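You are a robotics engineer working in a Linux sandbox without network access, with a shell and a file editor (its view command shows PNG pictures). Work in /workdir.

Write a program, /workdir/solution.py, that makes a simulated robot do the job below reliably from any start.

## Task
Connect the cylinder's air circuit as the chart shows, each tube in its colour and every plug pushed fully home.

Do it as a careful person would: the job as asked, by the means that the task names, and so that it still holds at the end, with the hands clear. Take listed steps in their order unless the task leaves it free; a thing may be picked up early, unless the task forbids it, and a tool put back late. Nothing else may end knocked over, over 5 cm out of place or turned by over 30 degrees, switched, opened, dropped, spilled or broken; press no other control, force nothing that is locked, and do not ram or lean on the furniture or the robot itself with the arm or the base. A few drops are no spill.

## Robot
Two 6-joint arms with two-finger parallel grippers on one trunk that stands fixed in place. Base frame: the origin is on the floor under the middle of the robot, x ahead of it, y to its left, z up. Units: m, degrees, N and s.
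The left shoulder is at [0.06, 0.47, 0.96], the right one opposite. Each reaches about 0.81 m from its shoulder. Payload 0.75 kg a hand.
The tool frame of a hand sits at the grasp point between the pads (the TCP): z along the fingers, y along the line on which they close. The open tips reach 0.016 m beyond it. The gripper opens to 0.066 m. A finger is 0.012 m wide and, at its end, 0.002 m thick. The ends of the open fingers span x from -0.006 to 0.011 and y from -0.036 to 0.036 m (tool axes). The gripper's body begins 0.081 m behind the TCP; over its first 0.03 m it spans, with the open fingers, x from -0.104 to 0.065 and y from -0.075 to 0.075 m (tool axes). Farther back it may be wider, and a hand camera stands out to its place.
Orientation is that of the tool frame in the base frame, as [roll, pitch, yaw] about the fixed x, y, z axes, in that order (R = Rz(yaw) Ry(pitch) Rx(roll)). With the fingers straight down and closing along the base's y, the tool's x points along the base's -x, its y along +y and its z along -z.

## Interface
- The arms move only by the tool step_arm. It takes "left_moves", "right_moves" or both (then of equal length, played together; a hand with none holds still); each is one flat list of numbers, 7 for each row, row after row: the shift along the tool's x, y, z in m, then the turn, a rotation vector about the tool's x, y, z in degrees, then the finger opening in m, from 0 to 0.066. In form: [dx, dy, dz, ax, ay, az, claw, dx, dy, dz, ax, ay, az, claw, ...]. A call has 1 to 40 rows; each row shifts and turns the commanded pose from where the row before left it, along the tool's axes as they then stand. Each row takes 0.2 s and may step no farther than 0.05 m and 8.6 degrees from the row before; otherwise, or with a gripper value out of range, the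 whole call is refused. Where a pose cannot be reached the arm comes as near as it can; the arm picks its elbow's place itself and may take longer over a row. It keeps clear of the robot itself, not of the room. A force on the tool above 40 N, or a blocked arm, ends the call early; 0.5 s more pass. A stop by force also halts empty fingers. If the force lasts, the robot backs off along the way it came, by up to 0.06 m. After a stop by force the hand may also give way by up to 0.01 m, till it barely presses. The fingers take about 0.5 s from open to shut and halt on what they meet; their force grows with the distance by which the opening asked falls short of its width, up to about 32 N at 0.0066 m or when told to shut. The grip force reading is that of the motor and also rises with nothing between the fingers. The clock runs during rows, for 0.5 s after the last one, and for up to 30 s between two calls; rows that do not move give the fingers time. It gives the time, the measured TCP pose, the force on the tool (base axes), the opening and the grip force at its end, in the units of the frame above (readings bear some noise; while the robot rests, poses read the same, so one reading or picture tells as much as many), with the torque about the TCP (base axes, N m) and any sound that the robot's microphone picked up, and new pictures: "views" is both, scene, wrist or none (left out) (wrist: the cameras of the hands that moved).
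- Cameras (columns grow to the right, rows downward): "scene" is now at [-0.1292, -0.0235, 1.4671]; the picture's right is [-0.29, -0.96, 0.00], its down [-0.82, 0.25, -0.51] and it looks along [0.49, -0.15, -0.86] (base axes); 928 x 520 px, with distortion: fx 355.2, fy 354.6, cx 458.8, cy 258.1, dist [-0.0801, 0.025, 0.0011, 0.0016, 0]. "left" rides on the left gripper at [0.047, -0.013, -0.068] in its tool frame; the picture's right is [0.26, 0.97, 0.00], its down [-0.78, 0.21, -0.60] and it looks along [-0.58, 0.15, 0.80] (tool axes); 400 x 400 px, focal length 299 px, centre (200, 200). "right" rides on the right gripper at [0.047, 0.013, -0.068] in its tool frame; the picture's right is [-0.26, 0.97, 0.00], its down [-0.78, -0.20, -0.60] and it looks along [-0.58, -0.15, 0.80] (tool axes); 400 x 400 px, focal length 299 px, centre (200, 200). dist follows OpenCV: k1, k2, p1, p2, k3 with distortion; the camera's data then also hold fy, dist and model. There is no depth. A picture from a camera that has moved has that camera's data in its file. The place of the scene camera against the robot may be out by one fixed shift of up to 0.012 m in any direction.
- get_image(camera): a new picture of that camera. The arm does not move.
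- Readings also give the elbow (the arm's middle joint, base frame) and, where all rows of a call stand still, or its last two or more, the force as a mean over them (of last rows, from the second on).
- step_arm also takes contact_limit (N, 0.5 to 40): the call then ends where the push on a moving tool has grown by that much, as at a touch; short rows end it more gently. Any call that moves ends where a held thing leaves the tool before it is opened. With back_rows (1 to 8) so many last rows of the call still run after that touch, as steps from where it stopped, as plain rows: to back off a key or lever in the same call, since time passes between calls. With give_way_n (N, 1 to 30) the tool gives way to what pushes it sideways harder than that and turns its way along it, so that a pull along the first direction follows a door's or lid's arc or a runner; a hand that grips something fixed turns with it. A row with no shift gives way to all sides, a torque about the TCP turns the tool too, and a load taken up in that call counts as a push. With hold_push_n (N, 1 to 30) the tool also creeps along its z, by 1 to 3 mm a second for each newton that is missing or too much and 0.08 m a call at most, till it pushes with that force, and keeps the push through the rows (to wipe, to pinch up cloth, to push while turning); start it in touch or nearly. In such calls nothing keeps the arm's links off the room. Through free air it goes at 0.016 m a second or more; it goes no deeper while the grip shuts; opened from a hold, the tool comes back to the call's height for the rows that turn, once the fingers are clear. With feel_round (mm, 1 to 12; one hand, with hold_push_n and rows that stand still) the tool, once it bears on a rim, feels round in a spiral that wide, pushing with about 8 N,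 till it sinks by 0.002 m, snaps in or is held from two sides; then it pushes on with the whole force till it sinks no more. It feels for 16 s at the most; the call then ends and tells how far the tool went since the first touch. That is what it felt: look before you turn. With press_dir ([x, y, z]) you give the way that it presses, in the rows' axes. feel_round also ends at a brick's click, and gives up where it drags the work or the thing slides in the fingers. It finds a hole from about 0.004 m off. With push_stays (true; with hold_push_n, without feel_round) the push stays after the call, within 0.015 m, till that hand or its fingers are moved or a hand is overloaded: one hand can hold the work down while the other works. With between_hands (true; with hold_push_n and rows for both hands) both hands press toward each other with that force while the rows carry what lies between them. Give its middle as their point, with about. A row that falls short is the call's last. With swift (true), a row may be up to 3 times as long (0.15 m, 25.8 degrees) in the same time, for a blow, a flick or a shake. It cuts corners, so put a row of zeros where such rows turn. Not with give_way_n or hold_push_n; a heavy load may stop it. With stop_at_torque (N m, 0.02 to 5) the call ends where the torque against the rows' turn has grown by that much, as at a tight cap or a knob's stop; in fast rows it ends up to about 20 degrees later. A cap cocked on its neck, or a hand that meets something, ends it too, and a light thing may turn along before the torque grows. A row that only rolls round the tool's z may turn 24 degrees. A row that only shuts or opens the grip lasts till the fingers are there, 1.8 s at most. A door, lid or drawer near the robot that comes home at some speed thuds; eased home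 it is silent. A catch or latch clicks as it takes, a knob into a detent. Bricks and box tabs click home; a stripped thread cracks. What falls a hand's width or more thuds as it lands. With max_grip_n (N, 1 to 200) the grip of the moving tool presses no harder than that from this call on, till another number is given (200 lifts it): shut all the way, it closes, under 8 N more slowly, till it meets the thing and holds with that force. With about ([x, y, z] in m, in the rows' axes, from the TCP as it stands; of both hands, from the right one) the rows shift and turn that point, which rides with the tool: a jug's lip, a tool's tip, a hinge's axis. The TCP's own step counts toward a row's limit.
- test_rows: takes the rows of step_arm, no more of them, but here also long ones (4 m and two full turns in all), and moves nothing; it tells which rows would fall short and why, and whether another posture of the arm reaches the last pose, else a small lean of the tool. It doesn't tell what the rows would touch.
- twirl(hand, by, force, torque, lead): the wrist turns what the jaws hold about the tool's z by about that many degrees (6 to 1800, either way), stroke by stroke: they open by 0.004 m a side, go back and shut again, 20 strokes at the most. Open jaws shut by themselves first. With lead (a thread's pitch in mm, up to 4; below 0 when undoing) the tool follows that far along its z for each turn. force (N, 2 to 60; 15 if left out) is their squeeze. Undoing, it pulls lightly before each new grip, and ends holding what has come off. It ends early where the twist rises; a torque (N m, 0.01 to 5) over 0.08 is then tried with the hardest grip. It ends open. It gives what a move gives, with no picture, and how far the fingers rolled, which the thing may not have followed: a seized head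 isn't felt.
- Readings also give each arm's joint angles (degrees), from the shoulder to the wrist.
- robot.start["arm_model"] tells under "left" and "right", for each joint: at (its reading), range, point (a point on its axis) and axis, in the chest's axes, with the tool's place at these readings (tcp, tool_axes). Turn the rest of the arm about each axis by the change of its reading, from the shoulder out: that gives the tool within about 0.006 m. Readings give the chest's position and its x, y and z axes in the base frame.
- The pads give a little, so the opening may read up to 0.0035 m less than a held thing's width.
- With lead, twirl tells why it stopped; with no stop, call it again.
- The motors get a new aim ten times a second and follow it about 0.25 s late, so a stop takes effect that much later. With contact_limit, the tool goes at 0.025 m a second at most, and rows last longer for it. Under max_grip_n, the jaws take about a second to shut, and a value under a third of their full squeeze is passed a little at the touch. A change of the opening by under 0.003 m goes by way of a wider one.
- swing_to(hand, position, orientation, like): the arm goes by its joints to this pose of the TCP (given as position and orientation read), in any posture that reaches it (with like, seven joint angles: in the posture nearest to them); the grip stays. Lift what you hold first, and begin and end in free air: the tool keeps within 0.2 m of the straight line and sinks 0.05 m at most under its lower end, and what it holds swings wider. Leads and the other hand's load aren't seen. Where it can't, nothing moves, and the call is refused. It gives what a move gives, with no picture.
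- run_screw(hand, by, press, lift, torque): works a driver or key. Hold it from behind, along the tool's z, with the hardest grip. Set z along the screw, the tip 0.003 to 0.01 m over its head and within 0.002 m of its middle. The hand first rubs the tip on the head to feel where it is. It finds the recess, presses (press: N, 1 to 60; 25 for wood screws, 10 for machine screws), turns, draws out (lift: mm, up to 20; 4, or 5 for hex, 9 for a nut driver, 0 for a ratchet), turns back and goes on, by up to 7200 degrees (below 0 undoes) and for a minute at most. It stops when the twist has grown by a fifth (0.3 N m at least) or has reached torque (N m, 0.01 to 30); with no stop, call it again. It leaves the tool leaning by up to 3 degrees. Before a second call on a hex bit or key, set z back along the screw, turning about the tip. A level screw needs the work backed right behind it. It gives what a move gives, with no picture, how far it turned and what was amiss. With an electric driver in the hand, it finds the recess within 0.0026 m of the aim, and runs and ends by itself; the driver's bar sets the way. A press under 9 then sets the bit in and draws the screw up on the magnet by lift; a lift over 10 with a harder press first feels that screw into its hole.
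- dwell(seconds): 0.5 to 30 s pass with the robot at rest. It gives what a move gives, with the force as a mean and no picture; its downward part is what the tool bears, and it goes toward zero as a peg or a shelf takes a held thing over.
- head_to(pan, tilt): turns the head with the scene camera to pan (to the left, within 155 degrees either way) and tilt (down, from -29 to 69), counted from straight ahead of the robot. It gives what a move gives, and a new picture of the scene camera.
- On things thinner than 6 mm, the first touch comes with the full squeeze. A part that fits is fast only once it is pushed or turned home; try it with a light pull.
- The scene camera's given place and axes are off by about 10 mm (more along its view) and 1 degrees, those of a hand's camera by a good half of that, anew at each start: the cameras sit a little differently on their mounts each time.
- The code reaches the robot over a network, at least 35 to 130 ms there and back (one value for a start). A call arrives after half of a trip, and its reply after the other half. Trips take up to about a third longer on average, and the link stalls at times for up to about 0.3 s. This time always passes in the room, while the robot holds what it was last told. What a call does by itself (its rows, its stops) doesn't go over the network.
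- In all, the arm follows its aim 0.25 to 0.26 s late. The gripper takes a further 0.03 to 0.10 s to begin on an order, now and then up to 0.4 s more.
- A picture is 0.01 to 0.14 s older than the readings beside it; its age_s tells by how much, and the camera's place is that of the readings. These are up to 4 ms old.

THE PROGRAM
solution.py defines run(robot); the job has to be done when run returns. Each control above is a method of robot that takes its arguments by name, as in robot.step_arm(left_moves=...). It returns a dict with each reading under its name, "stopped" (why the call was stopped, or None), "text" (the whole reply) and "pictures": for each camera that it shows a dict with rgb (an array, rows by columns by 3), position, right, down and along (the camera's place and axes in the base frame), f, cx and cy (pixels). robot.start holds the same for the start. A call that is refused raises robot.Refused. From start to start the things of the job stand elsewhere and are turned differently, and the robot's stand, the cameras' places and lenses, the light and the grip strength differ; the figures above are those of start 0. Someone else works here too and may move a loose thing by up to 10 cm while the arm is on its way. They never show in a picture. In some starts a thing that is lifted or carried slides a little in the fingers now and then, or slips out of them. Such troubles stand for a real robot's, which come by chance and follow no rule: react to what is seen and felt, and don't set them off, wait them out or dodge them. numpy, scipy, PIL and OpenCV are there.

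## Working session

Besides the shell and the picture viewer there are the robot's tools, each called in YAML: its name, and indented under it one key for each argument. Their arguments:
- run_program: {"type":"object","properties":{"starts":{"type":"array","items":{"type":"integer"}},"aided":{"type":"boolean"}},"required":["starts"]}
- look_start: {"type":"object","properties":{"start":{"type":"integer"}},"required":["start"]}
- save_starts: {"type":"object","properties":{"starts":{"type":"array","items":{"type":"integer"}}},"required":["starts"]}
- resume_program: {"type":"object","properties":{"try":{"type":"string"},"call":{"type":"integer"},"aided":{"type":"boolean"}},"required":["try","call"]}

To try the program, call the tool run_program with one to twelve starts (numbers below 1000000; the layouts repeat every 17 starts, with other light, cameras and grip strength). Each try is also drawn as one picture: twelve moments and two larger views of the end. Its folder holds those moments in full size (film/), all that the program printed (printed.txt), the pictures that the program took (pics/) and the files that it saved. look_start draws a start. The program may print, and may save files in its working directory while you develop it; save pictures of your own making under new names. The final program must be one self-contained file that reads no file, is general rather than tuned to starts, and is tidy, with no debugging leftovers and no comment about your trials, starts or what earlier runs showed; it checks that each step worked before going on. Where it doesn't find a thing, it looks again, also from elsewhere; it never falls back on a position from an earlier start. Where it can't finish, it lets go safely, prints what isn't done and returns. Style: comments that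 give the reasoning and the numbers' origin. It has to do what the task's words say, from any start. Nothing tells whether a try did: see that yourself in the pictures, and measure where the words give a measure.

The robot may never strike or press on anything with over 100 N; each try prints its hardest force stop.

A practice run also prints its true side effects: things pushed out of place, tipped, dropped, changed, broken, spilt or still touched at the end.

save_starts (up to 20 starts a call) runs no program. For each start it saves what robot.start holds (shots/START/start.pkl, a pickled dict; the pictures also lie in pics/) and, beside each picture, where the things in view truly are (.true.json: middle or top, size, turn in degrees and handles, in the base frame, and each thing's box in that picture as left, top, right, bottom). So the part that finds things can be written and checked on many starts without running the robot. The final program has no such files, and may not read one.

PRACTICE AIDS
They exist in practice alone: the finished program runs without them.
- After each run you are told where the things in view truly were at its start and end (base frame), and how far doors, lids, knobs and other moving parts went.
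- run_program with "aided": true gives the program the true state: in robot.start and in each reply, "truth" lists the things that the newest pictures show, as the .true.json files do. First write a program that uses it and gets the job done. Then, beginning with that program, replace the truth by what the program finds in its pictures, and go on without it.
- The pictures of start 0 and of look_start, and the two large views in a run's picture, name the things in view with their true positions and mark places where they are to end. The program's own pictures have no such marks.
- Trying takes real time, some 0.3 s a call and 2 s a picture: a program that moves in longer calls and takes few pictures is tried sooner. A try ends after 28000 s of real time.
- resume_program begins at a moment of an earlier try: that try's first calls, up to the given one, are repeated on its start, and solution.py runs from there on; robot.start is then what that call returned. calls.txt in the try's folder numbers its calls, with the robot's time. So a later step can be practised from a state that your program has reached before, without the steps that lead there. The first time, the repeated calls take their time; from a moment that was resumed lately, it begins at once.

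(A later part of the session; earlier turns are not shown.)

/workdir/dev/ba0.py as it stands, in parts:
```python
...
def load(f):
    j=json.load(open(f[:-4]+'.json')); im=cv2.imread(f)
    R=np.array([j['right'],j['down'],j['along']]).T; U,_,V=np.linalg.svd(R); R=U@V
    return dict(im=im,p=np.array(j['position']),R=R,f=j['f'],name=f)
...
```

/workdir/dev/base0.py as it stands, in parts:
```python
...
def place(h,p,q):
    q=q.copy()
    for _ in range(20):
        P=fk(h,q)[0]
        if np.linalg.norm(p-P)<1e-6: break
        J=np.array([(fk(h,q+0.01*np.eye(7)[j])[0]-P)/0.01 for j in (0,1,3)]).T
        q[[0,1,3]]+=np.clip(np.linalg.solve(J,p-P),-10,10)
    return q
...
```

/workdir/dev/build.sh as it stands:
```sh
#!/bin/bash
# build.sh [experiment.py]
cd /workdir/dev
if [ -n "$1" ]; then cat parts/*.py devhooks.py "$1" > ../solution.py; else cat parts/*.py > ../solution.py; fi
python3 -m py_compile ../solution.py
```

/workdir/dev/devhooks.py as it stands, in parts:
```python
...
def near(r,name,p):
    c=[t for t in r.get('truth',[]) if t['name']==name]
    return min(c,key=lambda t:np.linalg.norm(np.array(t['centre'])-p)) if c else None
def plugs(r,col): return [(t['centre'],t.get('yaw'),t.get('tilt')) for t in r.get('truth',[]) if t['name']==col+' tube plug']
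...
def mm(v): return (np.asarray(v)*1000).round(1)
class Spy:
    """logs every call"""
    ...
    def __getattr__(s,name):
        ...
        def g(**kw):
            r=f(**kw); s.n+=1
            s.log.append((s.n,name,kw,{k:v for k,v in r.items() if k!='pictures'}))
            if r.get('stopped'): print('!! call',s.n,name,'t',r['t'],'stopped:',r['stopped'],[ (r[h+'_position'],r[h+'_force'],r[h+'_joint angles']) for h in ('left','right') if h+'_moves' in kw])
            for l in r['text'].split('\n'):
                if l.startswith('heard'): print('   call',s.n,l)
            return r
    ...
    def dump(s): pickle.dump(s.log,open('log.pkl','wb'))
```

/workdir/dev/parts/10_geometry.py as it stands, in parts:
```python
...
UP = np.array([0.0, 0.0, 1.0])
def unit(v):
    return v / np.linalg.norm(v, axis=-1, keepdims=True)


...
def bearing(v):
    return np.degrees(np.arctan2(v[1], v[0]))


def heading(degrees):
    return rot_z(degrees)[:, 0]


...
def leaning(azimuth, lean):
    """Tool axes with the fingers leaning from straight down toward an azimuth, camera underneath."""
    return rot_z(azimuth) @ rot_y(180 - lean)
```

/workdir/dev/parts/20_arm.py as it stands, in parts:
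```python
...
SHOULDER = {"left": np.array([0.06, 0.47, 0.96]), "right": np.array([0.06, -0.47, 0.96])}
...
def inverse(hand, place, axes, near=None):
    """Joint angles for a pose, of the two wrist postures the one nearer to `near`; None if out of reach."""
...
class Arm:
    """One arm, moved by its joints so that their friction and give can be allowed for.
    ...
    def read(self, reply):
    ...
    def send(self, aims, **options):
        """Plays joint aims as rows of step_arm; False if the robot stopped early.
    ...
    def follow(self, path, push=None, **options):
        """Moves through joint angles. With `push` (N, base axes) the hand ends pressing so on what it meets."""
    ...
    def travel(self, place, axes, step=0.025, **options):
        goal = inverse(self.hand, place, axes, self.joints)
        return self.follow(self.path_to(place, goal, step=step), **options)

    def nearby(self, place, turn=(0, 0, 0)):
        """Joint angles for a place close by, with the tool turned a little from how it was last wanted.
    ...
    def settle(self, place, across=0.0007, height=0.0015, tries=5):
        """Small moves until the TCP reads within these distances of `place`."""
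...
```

View /tmp/m1.png

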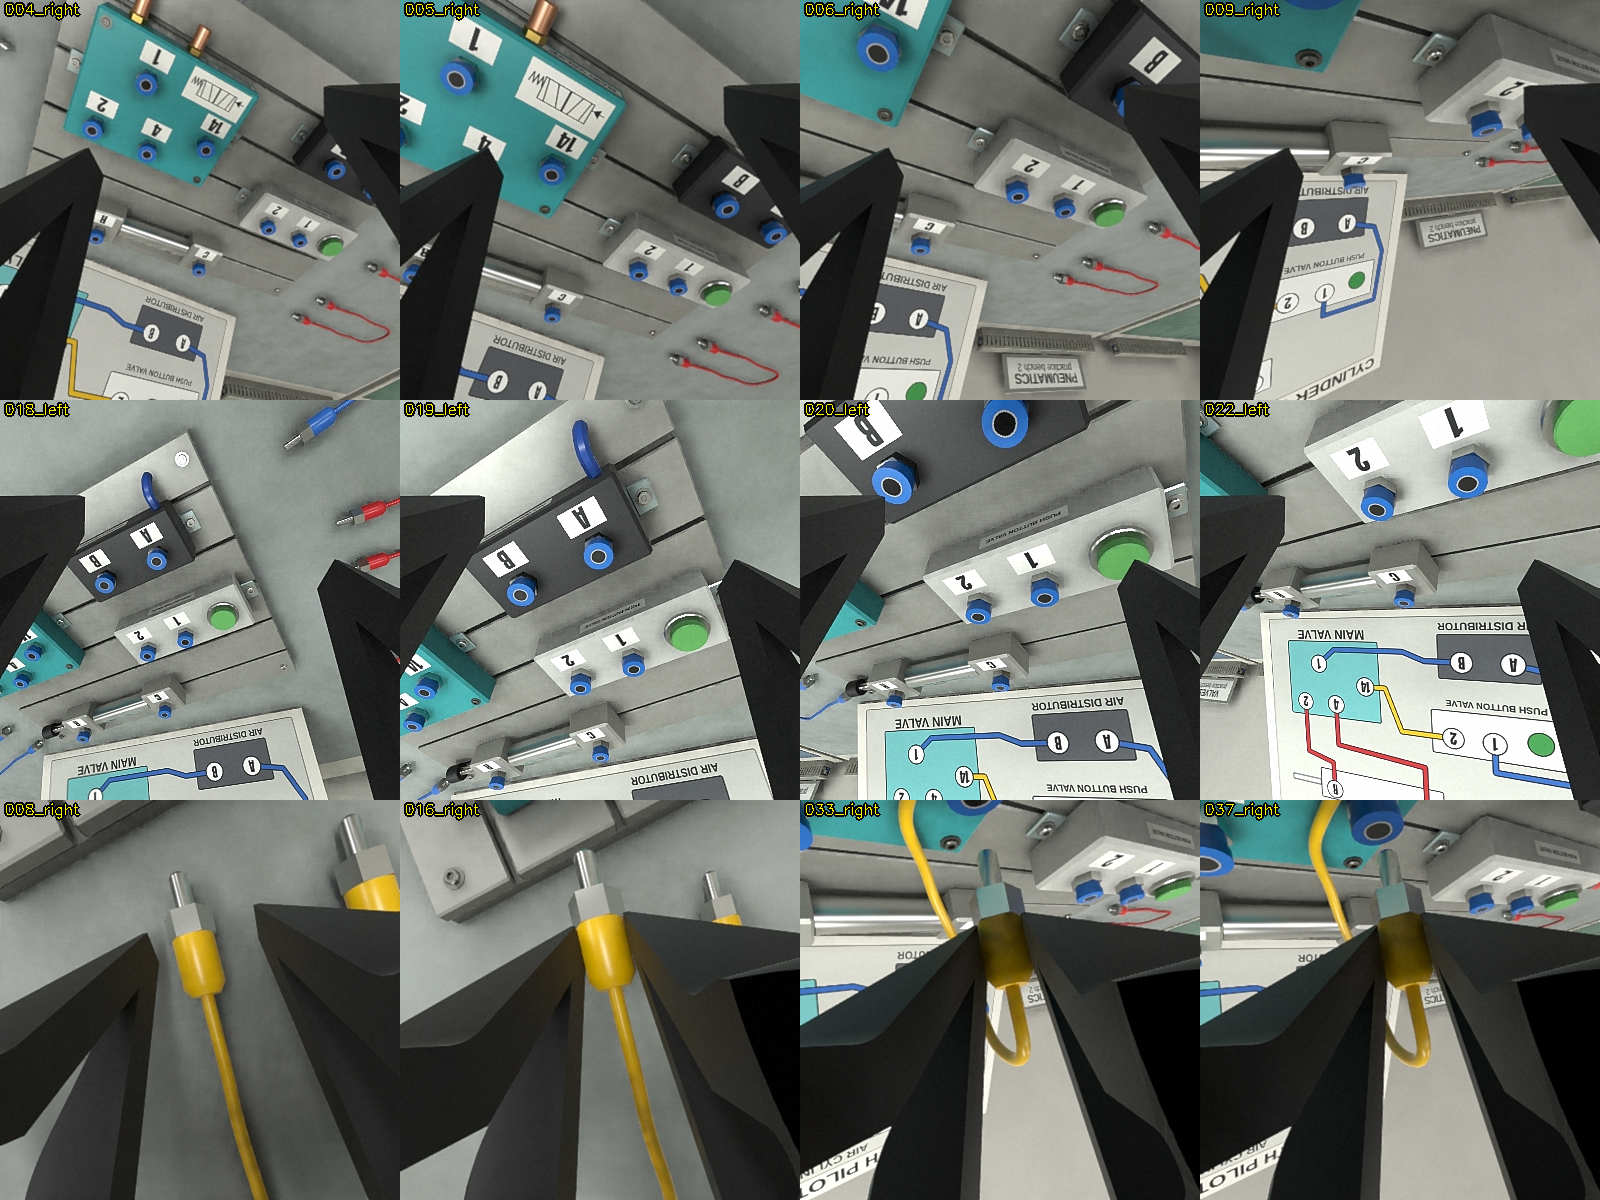

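View /tmp/m2.png

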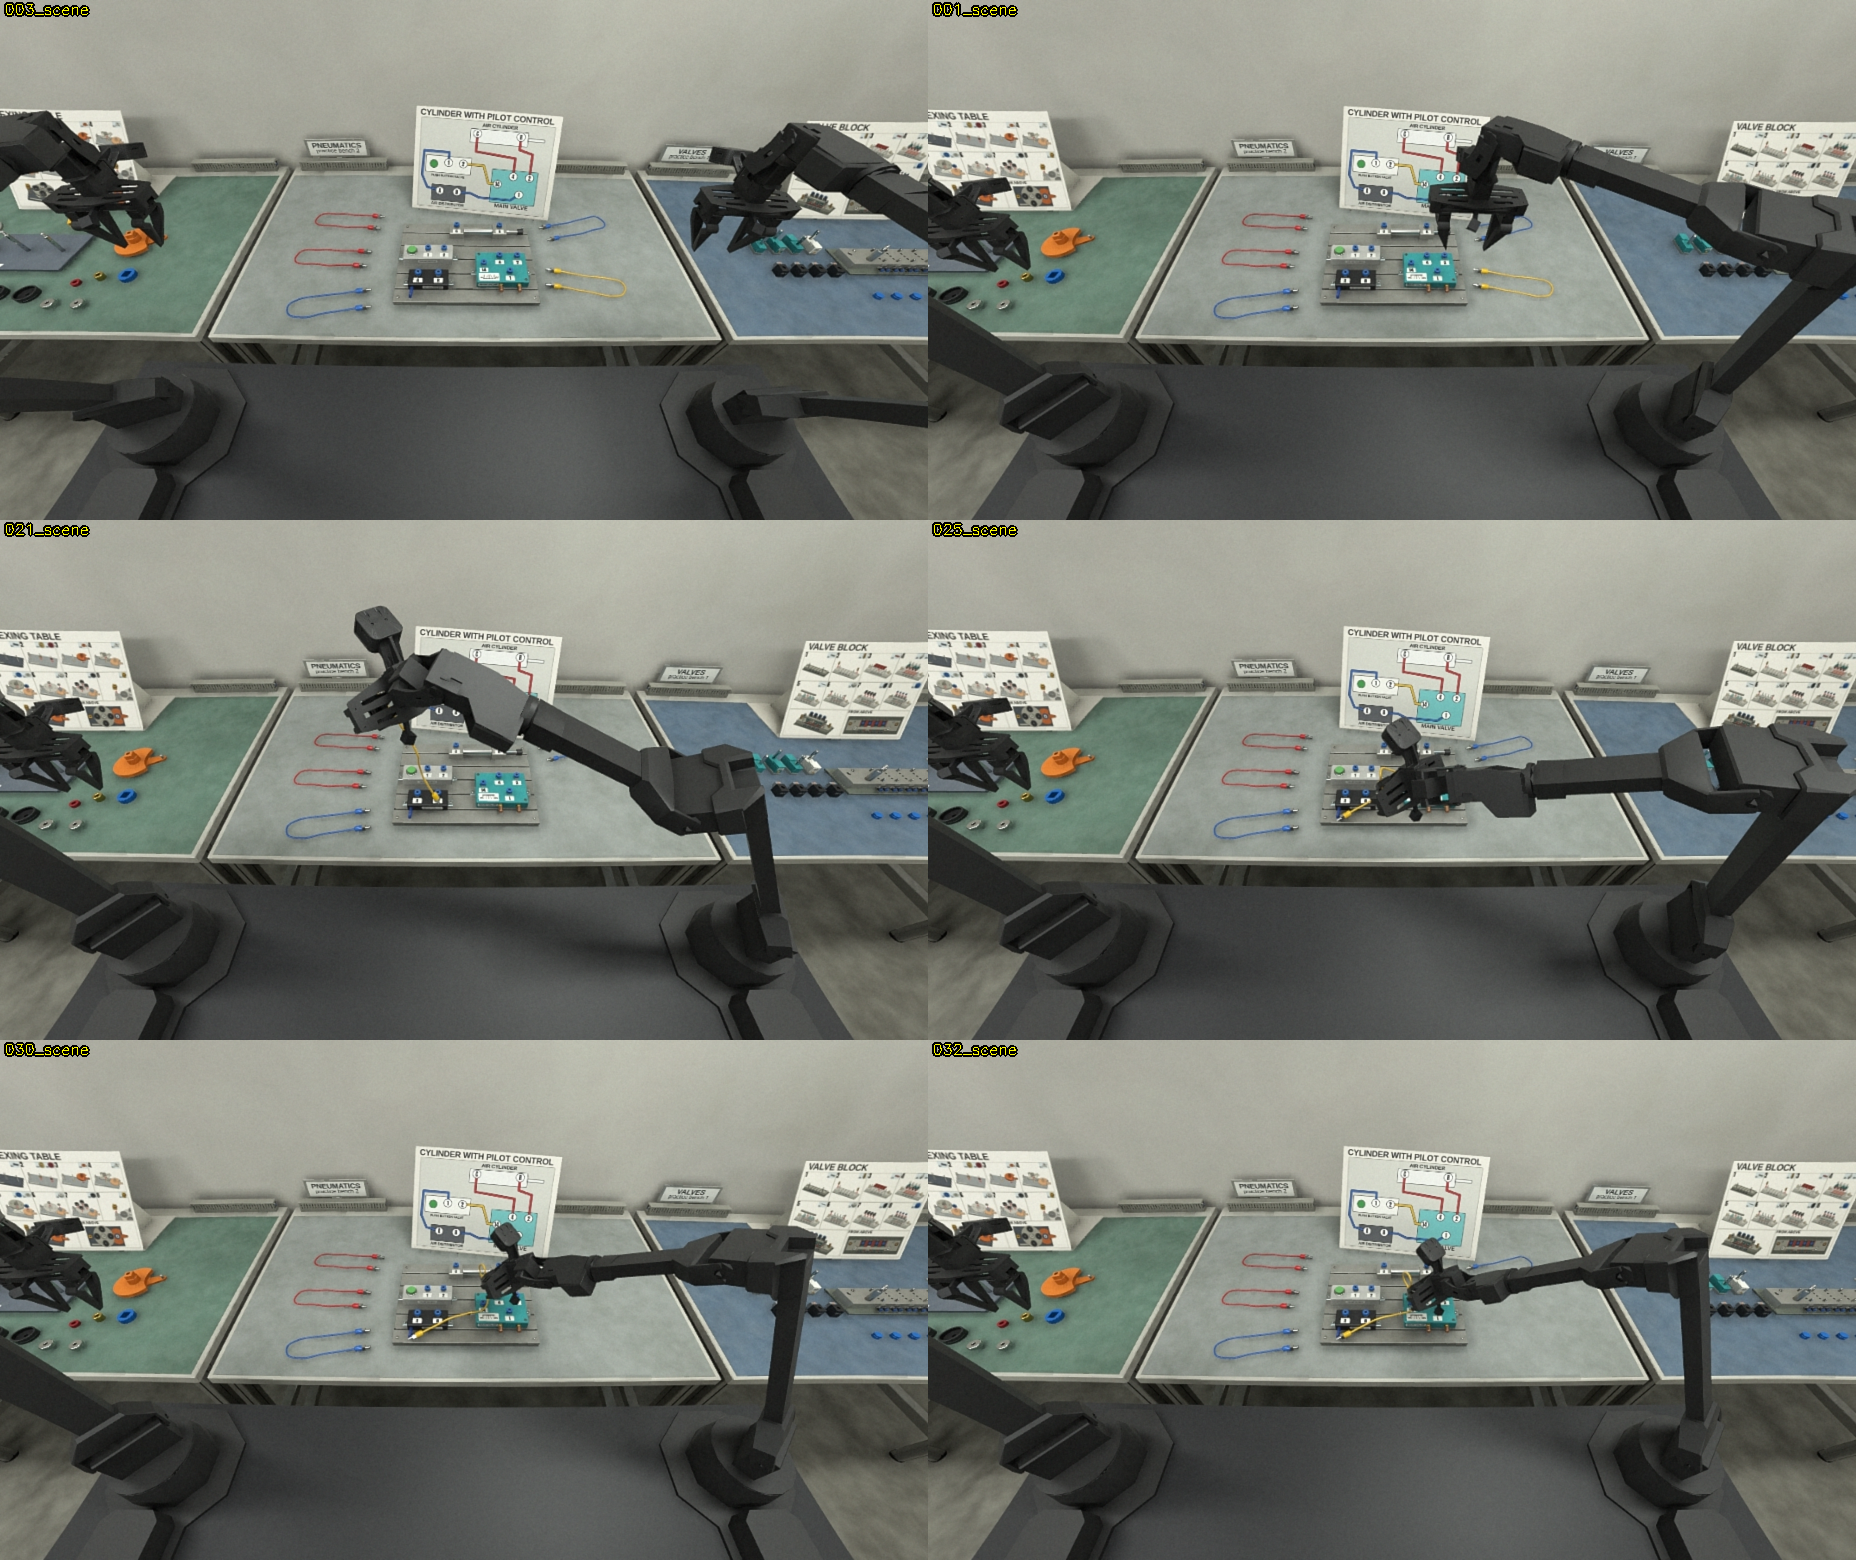

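```bash
cd /workdir; sed -n '/^def tpick/,/^def run/p' runs/009_start0/solution.py; head -30 runs/009_start0/printed.txt | cut -c1-220; cat runs/012_start0/printed.txt | cut -c1-600; python3 -c "
import pickle
s=pickle.load(open('shots/0/start.pkl','rb')); print(s.keys()); print({k:(v if k!='rgb' else v.shape) for k,v in s['pictures']['scene'].items()});print({k:(v if k!='rgb' else v.shape) for k,v in s['pictures']['left'].items()})"
```

```text
def tpick(robot,A,xy,az,col,th):
    tip=heading(az); T=leaning(az+180,th-90)
    c=np.array([*xy,0.7465]); g=c-0.008*tip-0.009*T[:,2]
    A.opening=0.03
    A.travel(g+[0,0,0.1],T); A.travel(g+[0,0,0.012],T); A.settle(g+[0,0,0.012],0.001)
    print('hover',mm(A.place-g),A.bias.round(2))
    robot.get_image(camera=A.hand)
    A.follow([A.shifted(np.array([0,0,-0.005]))]); print('low',mm(A.place-g),A.force)
    q=A.shifted(g-A.place)
    for F in (0,3,5):
        A.follow([q],push=-F*UP); print(F,mm(A.place-g),A.force)
    A.opening=0; A.send([A.aim]); print(A.gap)
    A.travel(A.place+[0,0,0.05],T)
    r=robot.get_image(camera=A.hand); print(plugs(r,col))
    return T
def run(robot):
hover [ 0.4  0.8 10.6] [-0.19 -0.65  0.61  0.   -0.65  0.  ]
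low [-0.5  1.   6.7] [-2.8 -0.5  0.6]
0 [-1.   0.2  1.1] [-7.9 -2.3  8.5]
3 [ 0.1 -0.2  1.2] [-6.5 -4.6 10.4]
5 [-0.  -0.2  1.2] [-5.  -4.8 15.4]
0.0203
[([0.446, -0.257, 0.794], -12.0, 89), ([0.491, -0.263, 0.747], -10.0, 90)]
[([0.339, 0.127, 1.108], 73.0, 0), ([0.411, 0.043, 0.809], 163.0, 14)]
[0.33, 0.1, 1.06] [2.3 4.2 5.3] [([0.335, 0.111, 1.052], 74.0, 4), ([0.391, 0.101, 0.776], 180.0, 4)]
[0.33, 0.0, 0.95] [ 0.8 -2.2  3.4] [([0.332, 0.005, 0.939], 74.0, 4), ([0.392, 0.092, 0.764], -130.0, 72)]
[0.35, -0.06, 0.9] [-0.2 -0.8  1.3] [([0.351, -0.055, 0.884], 74.0, 3), ([0.391, 0.092, 0.764], -130.0, 74)]
[ 0.481 -0.074  0.871] [-0.1 -2.3  0. ] [([0.488, -0.071, 0.858], 73.0, 4), ([0.394, 0.093, 0.765], -164.0, 75)]
[ 0.481 -0.074  0.831] [2.2 0.4 1.4] [([0.491, -0.069, 0.82], 73.0, 5), ([0.394, 0.093, 0.764], 179.0, 75)]
[10.  5. 29.] 5 73.0
[-1.  0. 27.] 4 73.0
[-1.  0. 27.] 4 73.0
off 0 0 settle 3.1s e(-0.0 0.6 23.1) true (0.0 0.0 23) tilt 5 | F0 (0.1 -0.4 20.4) 3.8['stops so far: 1, the hardest at 40 N'] F2 (1.1 -0.5 20.3) 5.7['stops so far: 1, the hardest at 40 N'] F4 (1.1 -0.6 20.2) 7.2['stops 
off 1 0 settle 2.5s e(-0.5 -0.3 22.0) true (1.5 -1.4 22) tilt 7 | F0 (1.2 0.1 20.5) 2.5['stops so far: 1, the hardest at 40 N'] F2 (2.3 -0.0 20.5) 5.4['stops so far: 1, the hardest at 40 N'] F4 (2.0 0.0 20.5) 7.6['stops 
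off 2 0 settle 4.0s e(0.0 0.6 22.9) true (2.9 -1.3 23) tilt 8 | F0 (-0.4 -0.7 20.5) 4.0['stops so far: 1, the hardest at 40 N'] F2 (-0.2 -0.9 20.4) 4.8['stops so far: 1, the hardest at 40 N'] F4 (0.3 -0.8 20.5) 8.1['stop
off 3 0 settle 3.5s e(0.2 0.5 23.2) true (3.6 -2.0 23) tilt 10 | F0 (0.8 0.1 20.6) 1.1['stops so far: 1, the hardest at 40 N'] F2 (0.8 -0.0 20.3) 7.2['stops so far: 1, the hardest at 40 N'] F4 (0.7 -0.2 20.3) 11.1['stops
off 4 0 settle 2.3s e(0.2 -0.0 24.1) true (5.1 -3.4 24) tilt 11 | F0 (0.6 -0.5 19.7) 1.8['stops so far: 1, the hardest at 40 N'] F2 (0.4 -0.7 18.2) 2.0['stops so far: 1, the hardest at 40 N'] F4 (-0.4 -2.2 15.8) 3.1['sto
off -1 0 settle 4.1s e(-0.3 -0.4 23.1) true (-0.6 -5.0 23) tilt 13 | F0 (0.7 -0.9 20.1) 4.3['stops so far: 1, the hardest at 40 N'] F2 (1.5 -1.7 17.5) 3.2['stops so far: 1, the hardest at 40 N'] F4 (0.2 -2.5 15.7) 0.0['s
off -2 0 settle 4.0s e(-1.3 -0.5 20.9) true (-2.7 -5.7 21) tilt 15 | F0 (0.6 -0.9 18.3) 1.3['stops so far: 1, the hardest at 40 N'] F2 (0.9 -1.0 17.8) 2.3['stops so far: 1, the hardest at 40 N'] F4 (-1.9 -1.1 14.7) -0.6[
off -3 0 settle 4.1s e(-0.5 -0.4 21.5) true (-3.3 -6.5 21) tilt 17 | F0 (0.2 -1.7 22.4) 1.8['stops so far: 1, the hardest at 40 N'] F2 (-1.2 -2.4 18.3) 1.4['stops so far: 1, the hardest at 40 N'] F4 (-1.5 -0.8 16.3) 1.5[
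off -4 0 settle 4.2s e(-1.1 -1.1 21.7) true (-6.1 -8.0 21) tilt 19 | F0 (-1.6 -0.4 18.3) 1.3['stops so far: 1, the hardest at 40 N'] F2 (-2.2 -0.6 15.5) 2.1['stops so far: 1, the hardest at 40 N'] F4 (-2.8 -0.3 11.7) 1.4
off 0 1 settle 3.9s e(0.3 -0.4 24.9) true (-1.2 -7.1 24) tilt 21 | F0 (-0.8 -1.3 18.5) 1.2['stops so far: 1, the hardest at 40 N'] F2 (-0.9 -0.3 15.9) 2.2['stops so far: 1, the hardest at 40 N'] F4 (-1.8 0.3 14.7) -1.5['
off 0 2 settle 4.1s e(0.1 0.4 22.2) true (-1.2 -5.7 21) tilt 23 | F0 (-0.6 -0.2 17.1) 2.2['stops so far: 1, the hardest at 40 N'] F2 (-0.7 0.3 14.9) 0.9['stops so far: 1, the hardest at 40 N'] true (-1.9 -6.4 14) tilt 24
off 0 3 settle 1.6s e(0.1 -0.0 24.4) true (-1.2 -5.7 24) tilt 24 | F0 (-0.0 0.2 17.2) 2.6['stops so far: 1, the hardest at 40 N'] F2 (-0.6 -1.1 14.2) 2.2['stops so far: 1, the hardest at 40 N'] true (-2.6 -7.2 13) tilt 2
off 0 -1 settle 4.2s e(-0.6 0.2 22.3) true (-2.5 -10.0 22) tilt 26 | F0 (-0.5 -0.0 17.7) 1.5['stops so far: 1, the hardest at 40 N'] F2 (-0.8 0.1 15.3) 2.3['stops so far: 1, the hardest at 40 N'] F4 (-0.8 0.2 15.2) -2.4[
off 0 -2 settle 4.0s e(0.2 1.6 20.7) true (-1.8 -9.3 19) tilt 28 | F0 (-0.1 0.4 18.3) 1.9['stops so far: 1, the hardest at 40 N'] F2 (-0.2 0.0 16.0) 1.4['stops so far: 1, the hardest at 40 N'] F4 (-1.7 -1.2 14.4) -1.3['s
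[10.  5. 18.] 7 72.0
[ 0.  0. 28.] 12 69.0
[ 1.  2. 28.] 13 70.0
hover t 54.4 read (-1.6 2.0 23.4) true (-0.8 2.1 24) tilt 13 [-2.3 -2.7  2.4] ['stops so far: 1, the hardest at 40 N']
touch t 55.2 read (-1.8 2.3 20.1) true (-1.5 2.8 20) tilt 12 [-3.9 -3.8  2.6] ['stops so far: 1, the hardest at 40 N']
!! call 25 step_arm t 67.0 stopped: stopped in row 5 (right hand): it sank and bears again, or is held from two sides; the commanded pose is now the measured one [([0.4693, -0.0825, 0.8172], [2.7, 3.4, -1.1], [43.6, 34.5, 0.0, 107.3, 1.6, -14.6, -1.3])]
feel t 67.0 read (-4.3 -0.1 13.4) true (-4.2 -0.1 14) tilt 13 [ 2.7  3.4 -1.1] ['the right tool went since the first touch: [-0.0007, -0.0043, -0.0065]', 'stops so far: 1, the hardest at 40 N', 'stopped in row 5 (right hand): it sank and bears again, or is held from two sides; the commanded pose is now the measured one']
dict_keys(['stopped', 'text', 't', 'left_position', 'left_orientation', 'left_force', 'left_moment', 'left_finger_gap', 'left_grip_force', 'left_joint angles', 'left_elbow', 'right_position', 'right_orientation', 'right_force', 'right_moment', 'right_finger_gap', 'right_grip_force', 'right_joint angles', 'right_elbow', 'chest position', 'chest axes', 'head pan, tilt', 'pictures', 'arm_model'])
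{'position': array([-0.1292, -0.0235,  1.4671]), 'right': array([-0.2894, -0.9572,  0.    ]), 'down': array([-0.823 ,  0.2488, -0.5107]), 'along': array([ 0.4889, -0.1478, -0.8597]), 'f': 355.2, 'cx': 458.8, 'cy': 258.1, 'fy': 354.6, 'dist': array([-0.0801,  0.025 ,  0.0011,  0.0016,  0.    ]), 'model': 'radial', 'age_s': 0.031, 'rgb': (520, 928, 3)}
{'position': array([0.2662, 0.7189, 1.0411]), 'right': array([-0.2553,  0.9667, -0.0184]), 'down': array([0.7905, 0.2197, 0.5717]), 'along': array([ 0.5567,  0.1314, -0.8203]), 'f': 299.0, 'cx': 200.0, 'cy': 200.0, 'age_s': 0.047, 'rgb': (400, 400, 3)}
```

```bash
mkdir -p /workdir/dev/exp; cd /workdir/dev; cat >> devhooks.py <<'EOF'
M14S=[(.481,-.074),(.478,-.057),(.442,-.009),(.425,.069),(.469,.039),(.39,-.018),(.388,-.09),(.378,-.085),(.37,-.005),(.37,-.084),(.46,-.005),(.424,.052),(.378,-.067),(.487,-.106),(.436,-.082),(.363,-.129),(.382,.077)]
def start_no(): return int(os.getcwd().split('start')[-1].split('_')[0])
EOF
cat > exp/mech.py <<'EOF'
REL=dict(M14=(0,0),M1=(-26,-64),M4=(26,-42),M2=(26,-88),C=(140,69),R=(140,-51),P2=(50,102),P1=(50,144),B=(-35,114),A=(-35,164))
def run(robot):
    robot=Spy(robot)
    m14=np.array([*M14S[start_no()%17],0.791]); P={k:m14+np.array([*v,0])/1000 for k,v in REL.items()}
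    L,R=Arm(robot,'left'),Arm(robot,'right'); sg={'left':1,'right':-1}
    def park(A):
        A.travel(np.array([*A.place[:2],max(A.place[2],1.0)]),A.axes,step=0.04) if A.place[2]<0.97 and inverse(A.hand,np.array([*A.place[:2],1.0]),A.axes) is not None else None
        A.travel(np.array([0.3,0.5*sg[A.hand],1.1]),leaning(-30*sg[A.hand],10),step=0.045)
    def scene(col):
        r=robot.get_image(camera='scene'); print('  scene',r['t'],plugs(r,col)); return r
    def theta(A,p):
        d=np.linalg.norm((p-SHOULDER[A.hand])[:2]); return float(np.clip(50+(d-0.73)*400,50,62))
    def pick(A,col,t,az,th):
        c=np.array(t['centre']); a=t['yaw']+90
        if abs((a-az+180)%360-180)>90: a+=180
        print('pick',A.hand,col,c,a,t['tilt'])
        tip=heading(a); T=leaning(a+180,th-90); g=c-0.008*tip-0.009*T[:,2]; g[2]=c[2]+0.0075
        A.opening=0.03
        A.travel(g+[0,0,0.14],T,step=0.04); A.travel(g+[0,0,0.015],T); A.settle(g+[0,0,0.012],0.001)
        robot.get_image(camera=A.hand)
        A.follow([A.nearby(g)],push=-1*UP)
        A.opening=0; A.send([A.aim]); print('  gap',A.gap,mm(A.place-g))
        A.travel(A.place+[0,0,0.05],T)
        r=robot.get_image(camera=A.hand); print('  held',near(r,col+' tube plug',A.place),A.gap)
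        return T
    def lay(A,col,T0,T,land,d,length,endz):
        A.travel(np.array([*(A.place[:2]*0.6+SHOULDER[A.hand][:2]*0.4),1.12]) if np.linalg.norm((A.place-SHOULDER[A.hand])[:2])>0.55 else np.array([*A.place[:2],1.12]),T0)
        off=unit((land-SHOULDER[A.hand])*[1,1,0])*0.05
        for i in range(2):
            p=land-off; p[2]=1.12
            A.travel(p,T); robot.dwell(seconds=1.0)
            r=scene(col); c=[t for t in r['truth'] if t['name']==col+' tube plug' and 0.77<t['centre'][2]<0.9 and np.linalg.norm((t['centre']-A.place)[:2])<0.15]
            if not c: break
            off=np.array(c[0]['centre'])-A.place; off[2]=0
        p=land-off; p[2]=1.06; A.travel(p,T)
        p=land+d*0.18; p[2]=0.97; A.travel(p,T)
        p=land+d*length; p[2]=endz; A.travel(p,T)
        scene(col)
    def insert(A,col,name,th,high=0.1):
        port=P[name]; TI=leaning(bearing(port-SHOULDER[A.hand]),th+2)
        A.travel(port+[0,0,high],TI); A.travel(port+[0,0,0.045],TI)
        def cen():
            r=robot.get_image(camera=A.hand); t=near(r,col+' tube plug',A.place); return np.array(t['centre']),t['tilt'],t['yaw']
        off=[]
        for i in range(3):
            c,ti,ya=cen(); off.append(c-A.place)
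            A.settle(port+[0,0,0.024+0.003*(2-i)]-np.mean(off,0))
        off=np.mean(off,0); goal=port-off
        def st(tag):
            c,ti,ya=cen(); print('  ',name,tag,'t',A.reply['t'],'read',mm(A.place+off-port),'true',mm(c-port),ti,A.force); return c
        st('hover')
        A.follow([A.nearby(goal+[0,0,0.018])],push=-1*UP)
        if (A.place+off-port)[2]>0.016:
            d=A.command[1].T@-UP
            A.read(robot.step_arm(**{A.hand+'_moves':[0,0,0,0,0,0,0]*5},hold_push_n=5,feel_round=4,press_dir=[float(x) for x in d])); A.command,A.aim=(A.place,A.axes),A.joints
        st('feel')
        base=A.place.copy(); base[2]=goal[2]+0.0077
        for F in (5,10,15,20):
            A.follow([A.nearby(base)],push=-F*UP)
            print('     F',F,mm(A.place+off-port),A.force)
            if 'snap' in A.reply['text']: break
        st('end')
        A.follow([A.nearby(A.place)],push=0*UP)
        A.opening=0.03; A.send([A.aim])
        A.travel(A.place-TI[:,2]*0.06,TI); A.travel(A.place-TI[:,2]*0.06+[0,0,0.1],TI)
    def loose(r,col,p):
        c=[t for t in r['truth'] if t['name']==col+' tube plug' and t['tilt']>40]
        return min(c,key=lambda t:np.linalg.norm((t['centre']-p)[:2]))
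    park(L); park(R); r=robot.head_to(pan=0,tilt=48)
    strip=lambda y: np.array([m14[0]-0.155,m14[1]+y,0.746])
    Y=np.array([0,1.,0])
    def both(A,col,src,az,first,second,land):
        th=theta(A,P[first]); T=pick(A,col,loose(scene(col),col,src),az,th)
        s=sg[A.hand]
        lay(A,col,T,leaning(bearing(land-SHOULDER[A.hand]),th),land,Y*s,0.34,0.86)
        insert(A,col,first,th); park(A)
        th=theta(A,P[second]); t=loose(scene(col),col,land); T=pick(A,col,t,-90*s,th)
        mid=(P[first]+P[second])/2; mid[2]=1.0; mid[0]-=0.05
        A.travel(mid,leaning(bearing(mid-SHOULDER[A.hand]),th))
        insert(A,col,second,th,0.16); park(A); scene(col)
    try:
        both(L,'red',m14+[0,0.3,0],-90,'M4','C',strip(-0.08))
        T=pick(L,'red',loose(scene('red'),'red',m14+[0.1,0.3,0]),-90,50)
        T2=leaning(90,-40)
        lay(L,'red',T,leaning(-70,50),strip(0.22),-Y,0.30,0.86)
        L.travel(strip(-0.13)+[0,0,0.012],T2); L.opening=0.03; L.send([L.aim]); L.travel(L.place+[0,0,0.1],T2); park(L)
        both(R,'red',strip(0.22),90,'M2','R',strip(0.1))
        both(R,'yellow',m14+[0,-0.2,0],90,'M14','P2',strip(0.12))
        both(R,'blue',m14+[0.1,-0.2,0],90,'M1','B',strip(0.12))
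        both(L,'blue',m14+[-0.1,0.3,0],-90,'P1','A',strip(0.02))
    finally:
        robot.dump()
EOF
./build.sh exp/mech.py
```

```text
(no output)
```

run_program:
  starts: [0,2]
  aided: true

```text
start 0: the program crashed; ended at 7 s after 4 calls; force stops 0; side effects: none; picture: runs/013_start0/film.png
truly, at the start (base frame, m): blue air tube middle [0.377, 0.332, 0.743]; blue tube plug middle [0.369, 0.221, 0.746], turned 9.0 degrees; blue tube plug middle [0.421, 0.229, 0.746], turned 9.0 degrees; blue air tube middle [0.67, -0.38, 0.743]; blue tube plug middle [0.611, -0.284, 0.746], turned 18.0 degrees; blue tube plug middle [0.66, -0.268, 0.746], turned 18.0 degrees; yellow air tube middle [0.446, -0.365, 0.743]; yellow tube plug middle [0.44, -0.253, 0.746], turned -10.0 degrees; yellow tube plug middle [0.491, -0.263, 0.746], turned -10.0 degrees; red air tube middle [0.687, 0.343, 0.743]; red tube plug middle [0.65, 0.238, 0.746], turned -6.0 degrees; red tube plug middle [0.701, 0.232, 0.746], turned -6.0 degrees; red air tube middle [0.535, 0.359, 0.743]; red tube plug middle [0.503, 0.252, 0.746], turned -4.0 degrees; red tube plug middle [0.555, 0.249, 0.746], turned -4.0 degrees; hand wheel middle [0.46, 0.885, 0.747], turned -90.0 degrees
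truly, at the end (base frame, m): blue air tube middle [0.377, 0.332, 0.743]; blue tube plug middle [0.369, 0.221, 0.746], turned 9.0 degrees; blue tube plug middle [0.421, 0.229, 0.746], turned 9.0 degrees; blue air tube middle [0.67, -0.38, 0.743]; blue tube plug middle [0.611, -0.284, 0.746], turned 18.0 degrees; blue tube plug middle [0.66, -0.268, 0.746], turned 18.0 degrees; yellow air tube middle [0.446, -0.365, 0.743]; yellow tube plug middle [0.44, -0.253, 0.746], turned -10.0 degrees; yellow tube plug middle [0.491, -0.263, 0.746], turned -10.0 degrees; red air tube middle [0.687, 0.343, 0.743]; red tube plug middle [0.65, 0.238, 0.746], turned -6.0 degrees; red tube plug middle [0.701, 0.232, 0.746], turned -6.0 degrees; red air tube middle [0.535, 0.359, 0.743]; red tube plug middle [0.503, 0.252, 0.746], turned -4.0 degrees; red tube plug middle [0.555, 0.249, 0.746], turned -4.0 degrees
Traceback (most recent call last):
  File "solution.py", line 331, in run
    both(L,'red',m14+[0,0.3,0],-90,'M4','C',strip(-0.08))
    ~~~~^^^^^^^^^^^^^^^^^^^^^^^^^^^^^^^^^^^^^^^^^^^^^^^^^
  File "solution.py", line 322, in both
    th=theta(A,P[first]); T=pick(A,col,loose(scene(col),col,src),az,th)
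                                             ~~~~~^^^^^
  File "solution.py", line 259, in scene
    r=robot.get_image(camera='scene'); print('  scene',r['t'],plugs(r,col)); return r
                                                       ~^^^^^
KeyError: 't'

start 2: the program crashed; ended at 9 s after 4 calls; force stops 0; side effects: none; picture: runs/013_start2/film.png
truly, at the start (base frame, m): blue air tube middle [0.313, 0.398, 0.743]; blue tube plug middle [0.313, 0.287, 0.746], turned 14.0 degrees; blue tube plug middle [0.364, 0.299, 0.746], turned 14.0 degrees; blue air tube middle [0.692, -0.287, 0.743]; blue tube plug middle [0.621, -0.2, 0.746], turned 26.0 degrees; blue tube plug middle [0.667, -0.177, 0.746], turned 26.0 degrees; yellow air tube middle [0.439, -0.347, 0.743]; yellow tube plug middle [0.455, -0.236, 0.746], turned -22.0 degrees; yellow tube plug middle [0.504, -0.256, 0.746], turned -22.0 degrees; red air tube middle [0.584, 0.408, 0.743]; red tube plug middle [0.557, 0.299, 0.746], turned -1.0 degrees; red tube plug middle [0.609, 0.299, 0.746], turned -1.0 degrees; red air tube middle [0.496, 0.364, 0.743]; red tube plug middle [0.459, 0.258, 0.746], turned -6.0 degrees; red tube plug middle [0.51, 0.252, 0.746], turned -6.0 degrees
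truly, at the end (base frame, m): blue air tube middle [0.313, 0.398, 0.743]; blue tube plug middle [0.313, 0.287, 0.746], turned 14.0 degrees; blue tube plug middle [0.364, 0.299, 0.746], turned 14.0 degrees; blue air tube middle [0.692, -0.287, 0.743]; blue tube plug middle [0.621, -0.2, 0.746], turned 26.0 degrees; blue tube plug middle [0.667, -0.177, 0.746], turned 26.0 degrees; yellow air tube middle [0.439, -0.347, 0.743]; yellow tube plug middle [0.455, -0.236, 0.746], turned -22.0 degrees; yellow tube plug middle [0.504, -0.256, 0.746], turned -22.0 degrees; red air tube middle [0.584, 0.408, 0.743]; red tube plug middle [0.557, 0.299, 0.746], turned -1.0 degrees; red tube plug middle [0.609, 0.299, 0.746], turned -1.0 degrees; red air tube middle [0.496, 0.364, 0.743]; red tube plug middle [0.459, 0.258, 0.746], turned -6.0 degrees; red tube plug middle [0.51, 0.252, 0.746], turned -6.0 degrees
Traceback (most recent call last):
  File "solution.py", line 331, in run
    both(L,'red',m14+[0,0.3,0],-90,'M4','C',strip(-0.08))
    ~~~~^^^^^^^^^^^^^^^^^^^^^^^^^^^^^^^^^^^^^^^^^^^^^^^^^
  File "solution.py", line 322, in both
    th=theta(A,P[first]); T=pick(A,col,loose(scene(col),col,src),az,th)
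                                             ~~~~~^^^^^
  File "solution.py", line 259, in scene
    r=robot.get_image(camera='scene'); print('  scene',r['t'],plugs(r,col)); return r
                                                       ~^^^^^
KeyError: 't'
```

```bash
cd /workdir/dev; sed -i "s/print('  scene',r\['t'\],/print('  scene',robot.n,/" exp/mech.py; sed -i "s/r\['t'\],'stopped/r.get('t'),'stopped/" devhooks.py; ./build.sh exp/mech.py
```

```text
(no output)
```

run_program:
  starts: [0,2]
  aided: true

```text
start 0: the program crashed; ended at 27 s after 16 calls; force stops 0; side effects: pn red tube4 a is still touched; picture: runs/014_start0/film.png
truly, at the start (base frame, m): blue air tube middle [0.377, 0.332, 0.743]; blue tube plug middle [0.369, 0.221, 0.746], turned 9.0 degrees; blue tube plug middle [0.421, 0.229, 0.746], turned 9.0 degrees; blue air tube middle [0.67, -0.38, 0.743]; blue tube plug middle [0.611, -0.284, 0.746], turned 18.0 degrees; blue tube plug middle [0.66, -0.268, 0.746], turned 18.0 degrees; yellow air tube middle [0.446, -0.365, 0.743]; yellow tube plug middle [0.44, -0.253, 0.746], turned -10.0 degrees; yellow tube plug middle [0.491, -0.263, 0.746], turned -10.0 degrees; red air tube middle [0.687, 0.343, 0.743]; red tube plug middle [0.65, 0.238, 0.746], turned -6.0 degrees; red tube plug middle [0.701, 0.232, 0.746], turned -6.0 degrees; red air tube middle [0.535, 0.359, 0.743]; red tube plug middle [0.503, 0.252, 0.746], turned -4.0 degrees; red tube plug middle [0.555, 0.249, 0.746], turned -4.0 degrees; hand wheel middle [0.46, 0.885, 0.747], turned -90.0 degrees
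truly, at the end (base frame, m): blue air tube middle [0.377, 0.332, 0.743]; blue tube plug middle [0.369, 0.221, 0.746], turned 9.0 degrees; blue tube plug middle [0.421, 0.229, 0.746], turned 9.0 degrees; blue air tube middle [0.67, -0.38, 0.743]; blue tube plug middle [0.611, -0.284, 0.746], turned 18.0 degrees; blue tube plug middle [0.66, -0.268, 0.746], turned 18.0 degrees; yellow air tube middle [0.446, -0.365, 0.743]; yellow tube plug middle [0.44, -0.253, 0.746], turned -10.0 degrees; yellow tube plug middle [0.491, -0.263, 0.746], turned -10.0 degrees; red air tube middle [0.687, 0.343, 0.743]; red tube plug middle [0.65, 0.238, 0.746], turned -6.0 degrees; red tube plug middle [0.701, 0.232, 0.746], turned -6.0 degrees; red air tube middle [0.354, -0.085, 0.98]; red tube plug middle [0.313, -0.113, 1.093], turned 145.0 degrees; red tube plug middle [0.379, -0.051, 0.784], turned 52.0 degrees
  scene 4 [([0.65, 0.238, 0.746], -6.0, 90), ([0.701, 0.232, 0.746], -6.0, 90), ([0.503, 0.252, 0.746], -4.0, 90), ([0.555, 0.249, 0.746], -4.0, 90)]
pick left red [0.503 0.252 0.746] 266.0 90
  gap 0.0116 [ 0.7  1.2 -1.4]
  held {'name': 'red tube plug', 'centre': [0.508, 0.251, 0.795], 'size': [0.015, 0.013, 0.039], 'yaw': -2.0, 'tilt': 90, 'foot_top_z': [0.785, 0.805]} 0.0116
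  scene 16 [([0.65, 0.238, 0.746], -6.0, 90), ([0.701, 0.232, 0.746], -6.0, 90), ([0.313, -0.113, 1.093], 145.0, 2), ([0.374, -0.055, 0.783], 51.0, 11)]
Traceback (most recent call last):
  File "solution.py", line 331, in run
    both(L,'red',m14+[0,0.3,0],-90,'M4','C',strip(-0.08))
    ~~~~^^^^^^^^^^^^^^^^^^^^^^^^^^^^^^^^^^^^^^^^^^^^^^^^^
  File "solution.py", line 324, in both
    lay(A,col,T,leaning(bearing(land-SHOULDER[A.hand]),th),land,Y*s,0.34,0.86)
    ~~~^^^^^^^^^^^^^^^^^^^^^^^^^^^^^^^^^^^^^^^^^^^^^^^^^^^^^^^^^^^^^^^^^^^^^^^
  File "solution.py", line 280, in lay
    A.travel(p,T); robot.dwell(seconds=1.0)
    ~~~~~~~~^^^^^
  File "solution.py", line 198, in travel
    return self.follow(self.path_to(place, goal, step=step), **options)
                       ~~~~~~~~~~~~^^^^^^^^^^^^^^^^^^^^^^^^
  File "solution.py", line 189, in path_to
    n = int(1 + max(np.linalg.norm(place - begin) / step, np.linalg.norm(goal[3:] - wrist) / 6))
                                                                         ~~~~^^^^
TypeError: 'NoneType' object is not subscriptable

start 2: the program crashed; ended at 72 s after 54 calls; force stops 0; side effects: none; picture: runs/014_start2/film.png
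truly, at the start (base frame, m): blue air tube middle [0.313, 0.398, 0.743]; blue tube plug middle [0.313, 0.287, 0.746], turned 14.0 degrees; blue tube plug middle [0.364, 0.299, 0.746], turned 14.0 degrees; blue air tube middle [0.692, -0.287, 0.743]; blue tube plug middle [0.621, -0.2, 0.746], turned 26.0 degrees; blue tube plug middle [0.667, -0.177, 0.746], turned 26.0 degrees; yellow air tube middle [0.439, -0.347, 0.743]; yellow tube plug middle [0.455, -0.236, 0.746], turned -22.0 degrees; yellow tube plug middle [0.504, -0.256, 0.746], turned -22.0 degrees; red air tube middle [0.584, 0.408, 0.743]; red tube plug middle [0.557, 0.299, 0.746], turned -1.0 degrees; red tube plug middle [0.609, 0.299, 0.746], turned -1.0 degrees; red air tube middle [0.496, 0.364, 0.743]; red tube plug middle [0.459, 0.258, 0.746], turned -6.0 degrees; red tube plug middle [0.51, 0.252, 0.746], turned -6.0 degrees
truly, at the end (base frame, m): blue air tube middle [0.313, 0.398, 0.743]; blue tube plug middle [0.313, 0.287, 0.746], turned 14.0 degrees; blue tube plug middle [0.364, 0.299, 0.746], turned 14.0 degrees; blue air tube middle [0.692, -0.287, 0.743]; blue tube plug middle [0.621, -0.2, 0.746], turned 26.0 degrees; blue tube plug middle [0.667, -0.177, 0.746], turned 26.0 degrees; yellow air tube middle [0.439, -0.347, 0.743]; yellow tube plug middle [0.455, -0.236, 0.746], turned -22.0 degrees; yellow tube plug middle [0.504, -0.256, 0.746], turned -22.0 degrees; red air tube middle [0.584, 0.408, 0.743]; red tube plug middle [0.557, 0.299, 0.746], turned -1.0 degrees; red tube plug middle [0.609, 0.299, 0.746], turned -1.0 degrees; red air tube middle [0.433, -0.011, 0.762]; red tube plug middle [0.512, -0.074, 0.763], turned -35.0 degrees; red tube plug middle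 [0.294, -0.047, 0.748], turned 101.0 degrees
), ([0.51, 0.252, 0.746], -6.0, 90)]
pick left red [0.459 0.258 0.746] 264.0 90
  gap 0.0126 [-0.1  0.7 -0.6]
  held {'name': 'red tube plug', 'centre': [0.464, 0.257, 0.796], 'size': [0.015, 0.013, 0.039], 'yaw': 3.0, 'tilt': 92, 'foot_top_z': [0.786, 0.806]} 0.0126
  scene 17 [([0.557, 0.299, 0.746], -1.0, 90), ([0.609, 0.299, 0.746], -1.0, 90), ([0.269, -0.05, 1.107], 137.0, 3), ([0.327, -0.039, 0.791], 53.0, 4)]
  scene 20 [([0.23, -0.103, 1.105], 137.0, 3), ([0.285, -0.102, 0.787], 51.0, 2)]
  scene 24 [([0.557, 0.299, 0.746], -1.0, 90), ([0.609, 0.299, 0.746], -1.0, 90), ([0.297, 0.243, 0.847], 138.0, 2), ([0.293, -0.044, 0.747], -16.0, 90)]
   M4 hover t 59.0 read [ 0.2 -0.2 25. ] true [ 0.  0. 25.] 4 [-2.2  4.8  1.4]
   M4 feel t 59.8 read [-0.6  0.7 15.7] true [-1.  1. 15.] 4 [-2.   2.6  1.6]
     F 5 [-1.4  1.5  8.6] [-1.5  2.8  9.3]
     F 10 [-1.3  1.4  8.5] [-1.2  3.6 14.9]
     F 15 [-1.5  1.2  8.4] [-1.3  2.2 19. ]
     F 20 [-1.9  1.1  8.3] [-0.1 -0.5 25.1]
   M4 end t 62.8 read [-1.9  1.1  8.3] true [-2.  1.  8.] 4 [-0.1 -0.5 25.1]
  scene 54 [([0.557, 0.299, 0.746], -1.0, 90), ([0.609, 0.299, 0.746], -1.0, 90), ([0.512, -0.074, 0.763], -35.0, 92), ([0.294, -0.047, 0.748], 101.0, 78)]
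pick left red [ 0.294 -0.047  0.748] 191.0 78
Traceback (most recent call last):
  File "solution.py", line 331, in run
    both(L,'red',m14+[0,0.3,0],-90,'M4','C',strip(-0.08))
    ~~~~^^^^^^^^^^^^^^^^^^^^^^^^^^^^^^^^^^^^^^^^^^^^^^^^^
  File "solution.py", line 326, in both
    th=theta(A,P[second]); t=loose(scene(col),col,land); T=pick(A,col,t,-90*s,th)
                                                           ~~~~^^^^^^^^^^^^^^^^^^
  File "solution.py", line 268, in pick
    A.travel(g+[0,0,0.14],T,step=0.04); A.travel(g+[0,0,0.015],T); A.settle(g+[0,0,0.012],0.001)
    ~~~~~~~~^^^^^^^^^^^^^^^^^^^^^^^^^^
  File "solution.py", line 198, in travel
    return self.follow(self.path_to(place, goal, step=step), **options)
                       ~~~~~~~~~~~~^^^^^^^^^^^^^^^^^^^^^^^^
  File "solution.py", line 189, in path_to
    n = int(1 + max(np.linalg.norm(place - begin) / step, np.linalg.norm(goal[3:] - wrist) / 6))
                                                                         ~~~~^^^^
TypeError: 'NoneType' object is not subscriptable
```

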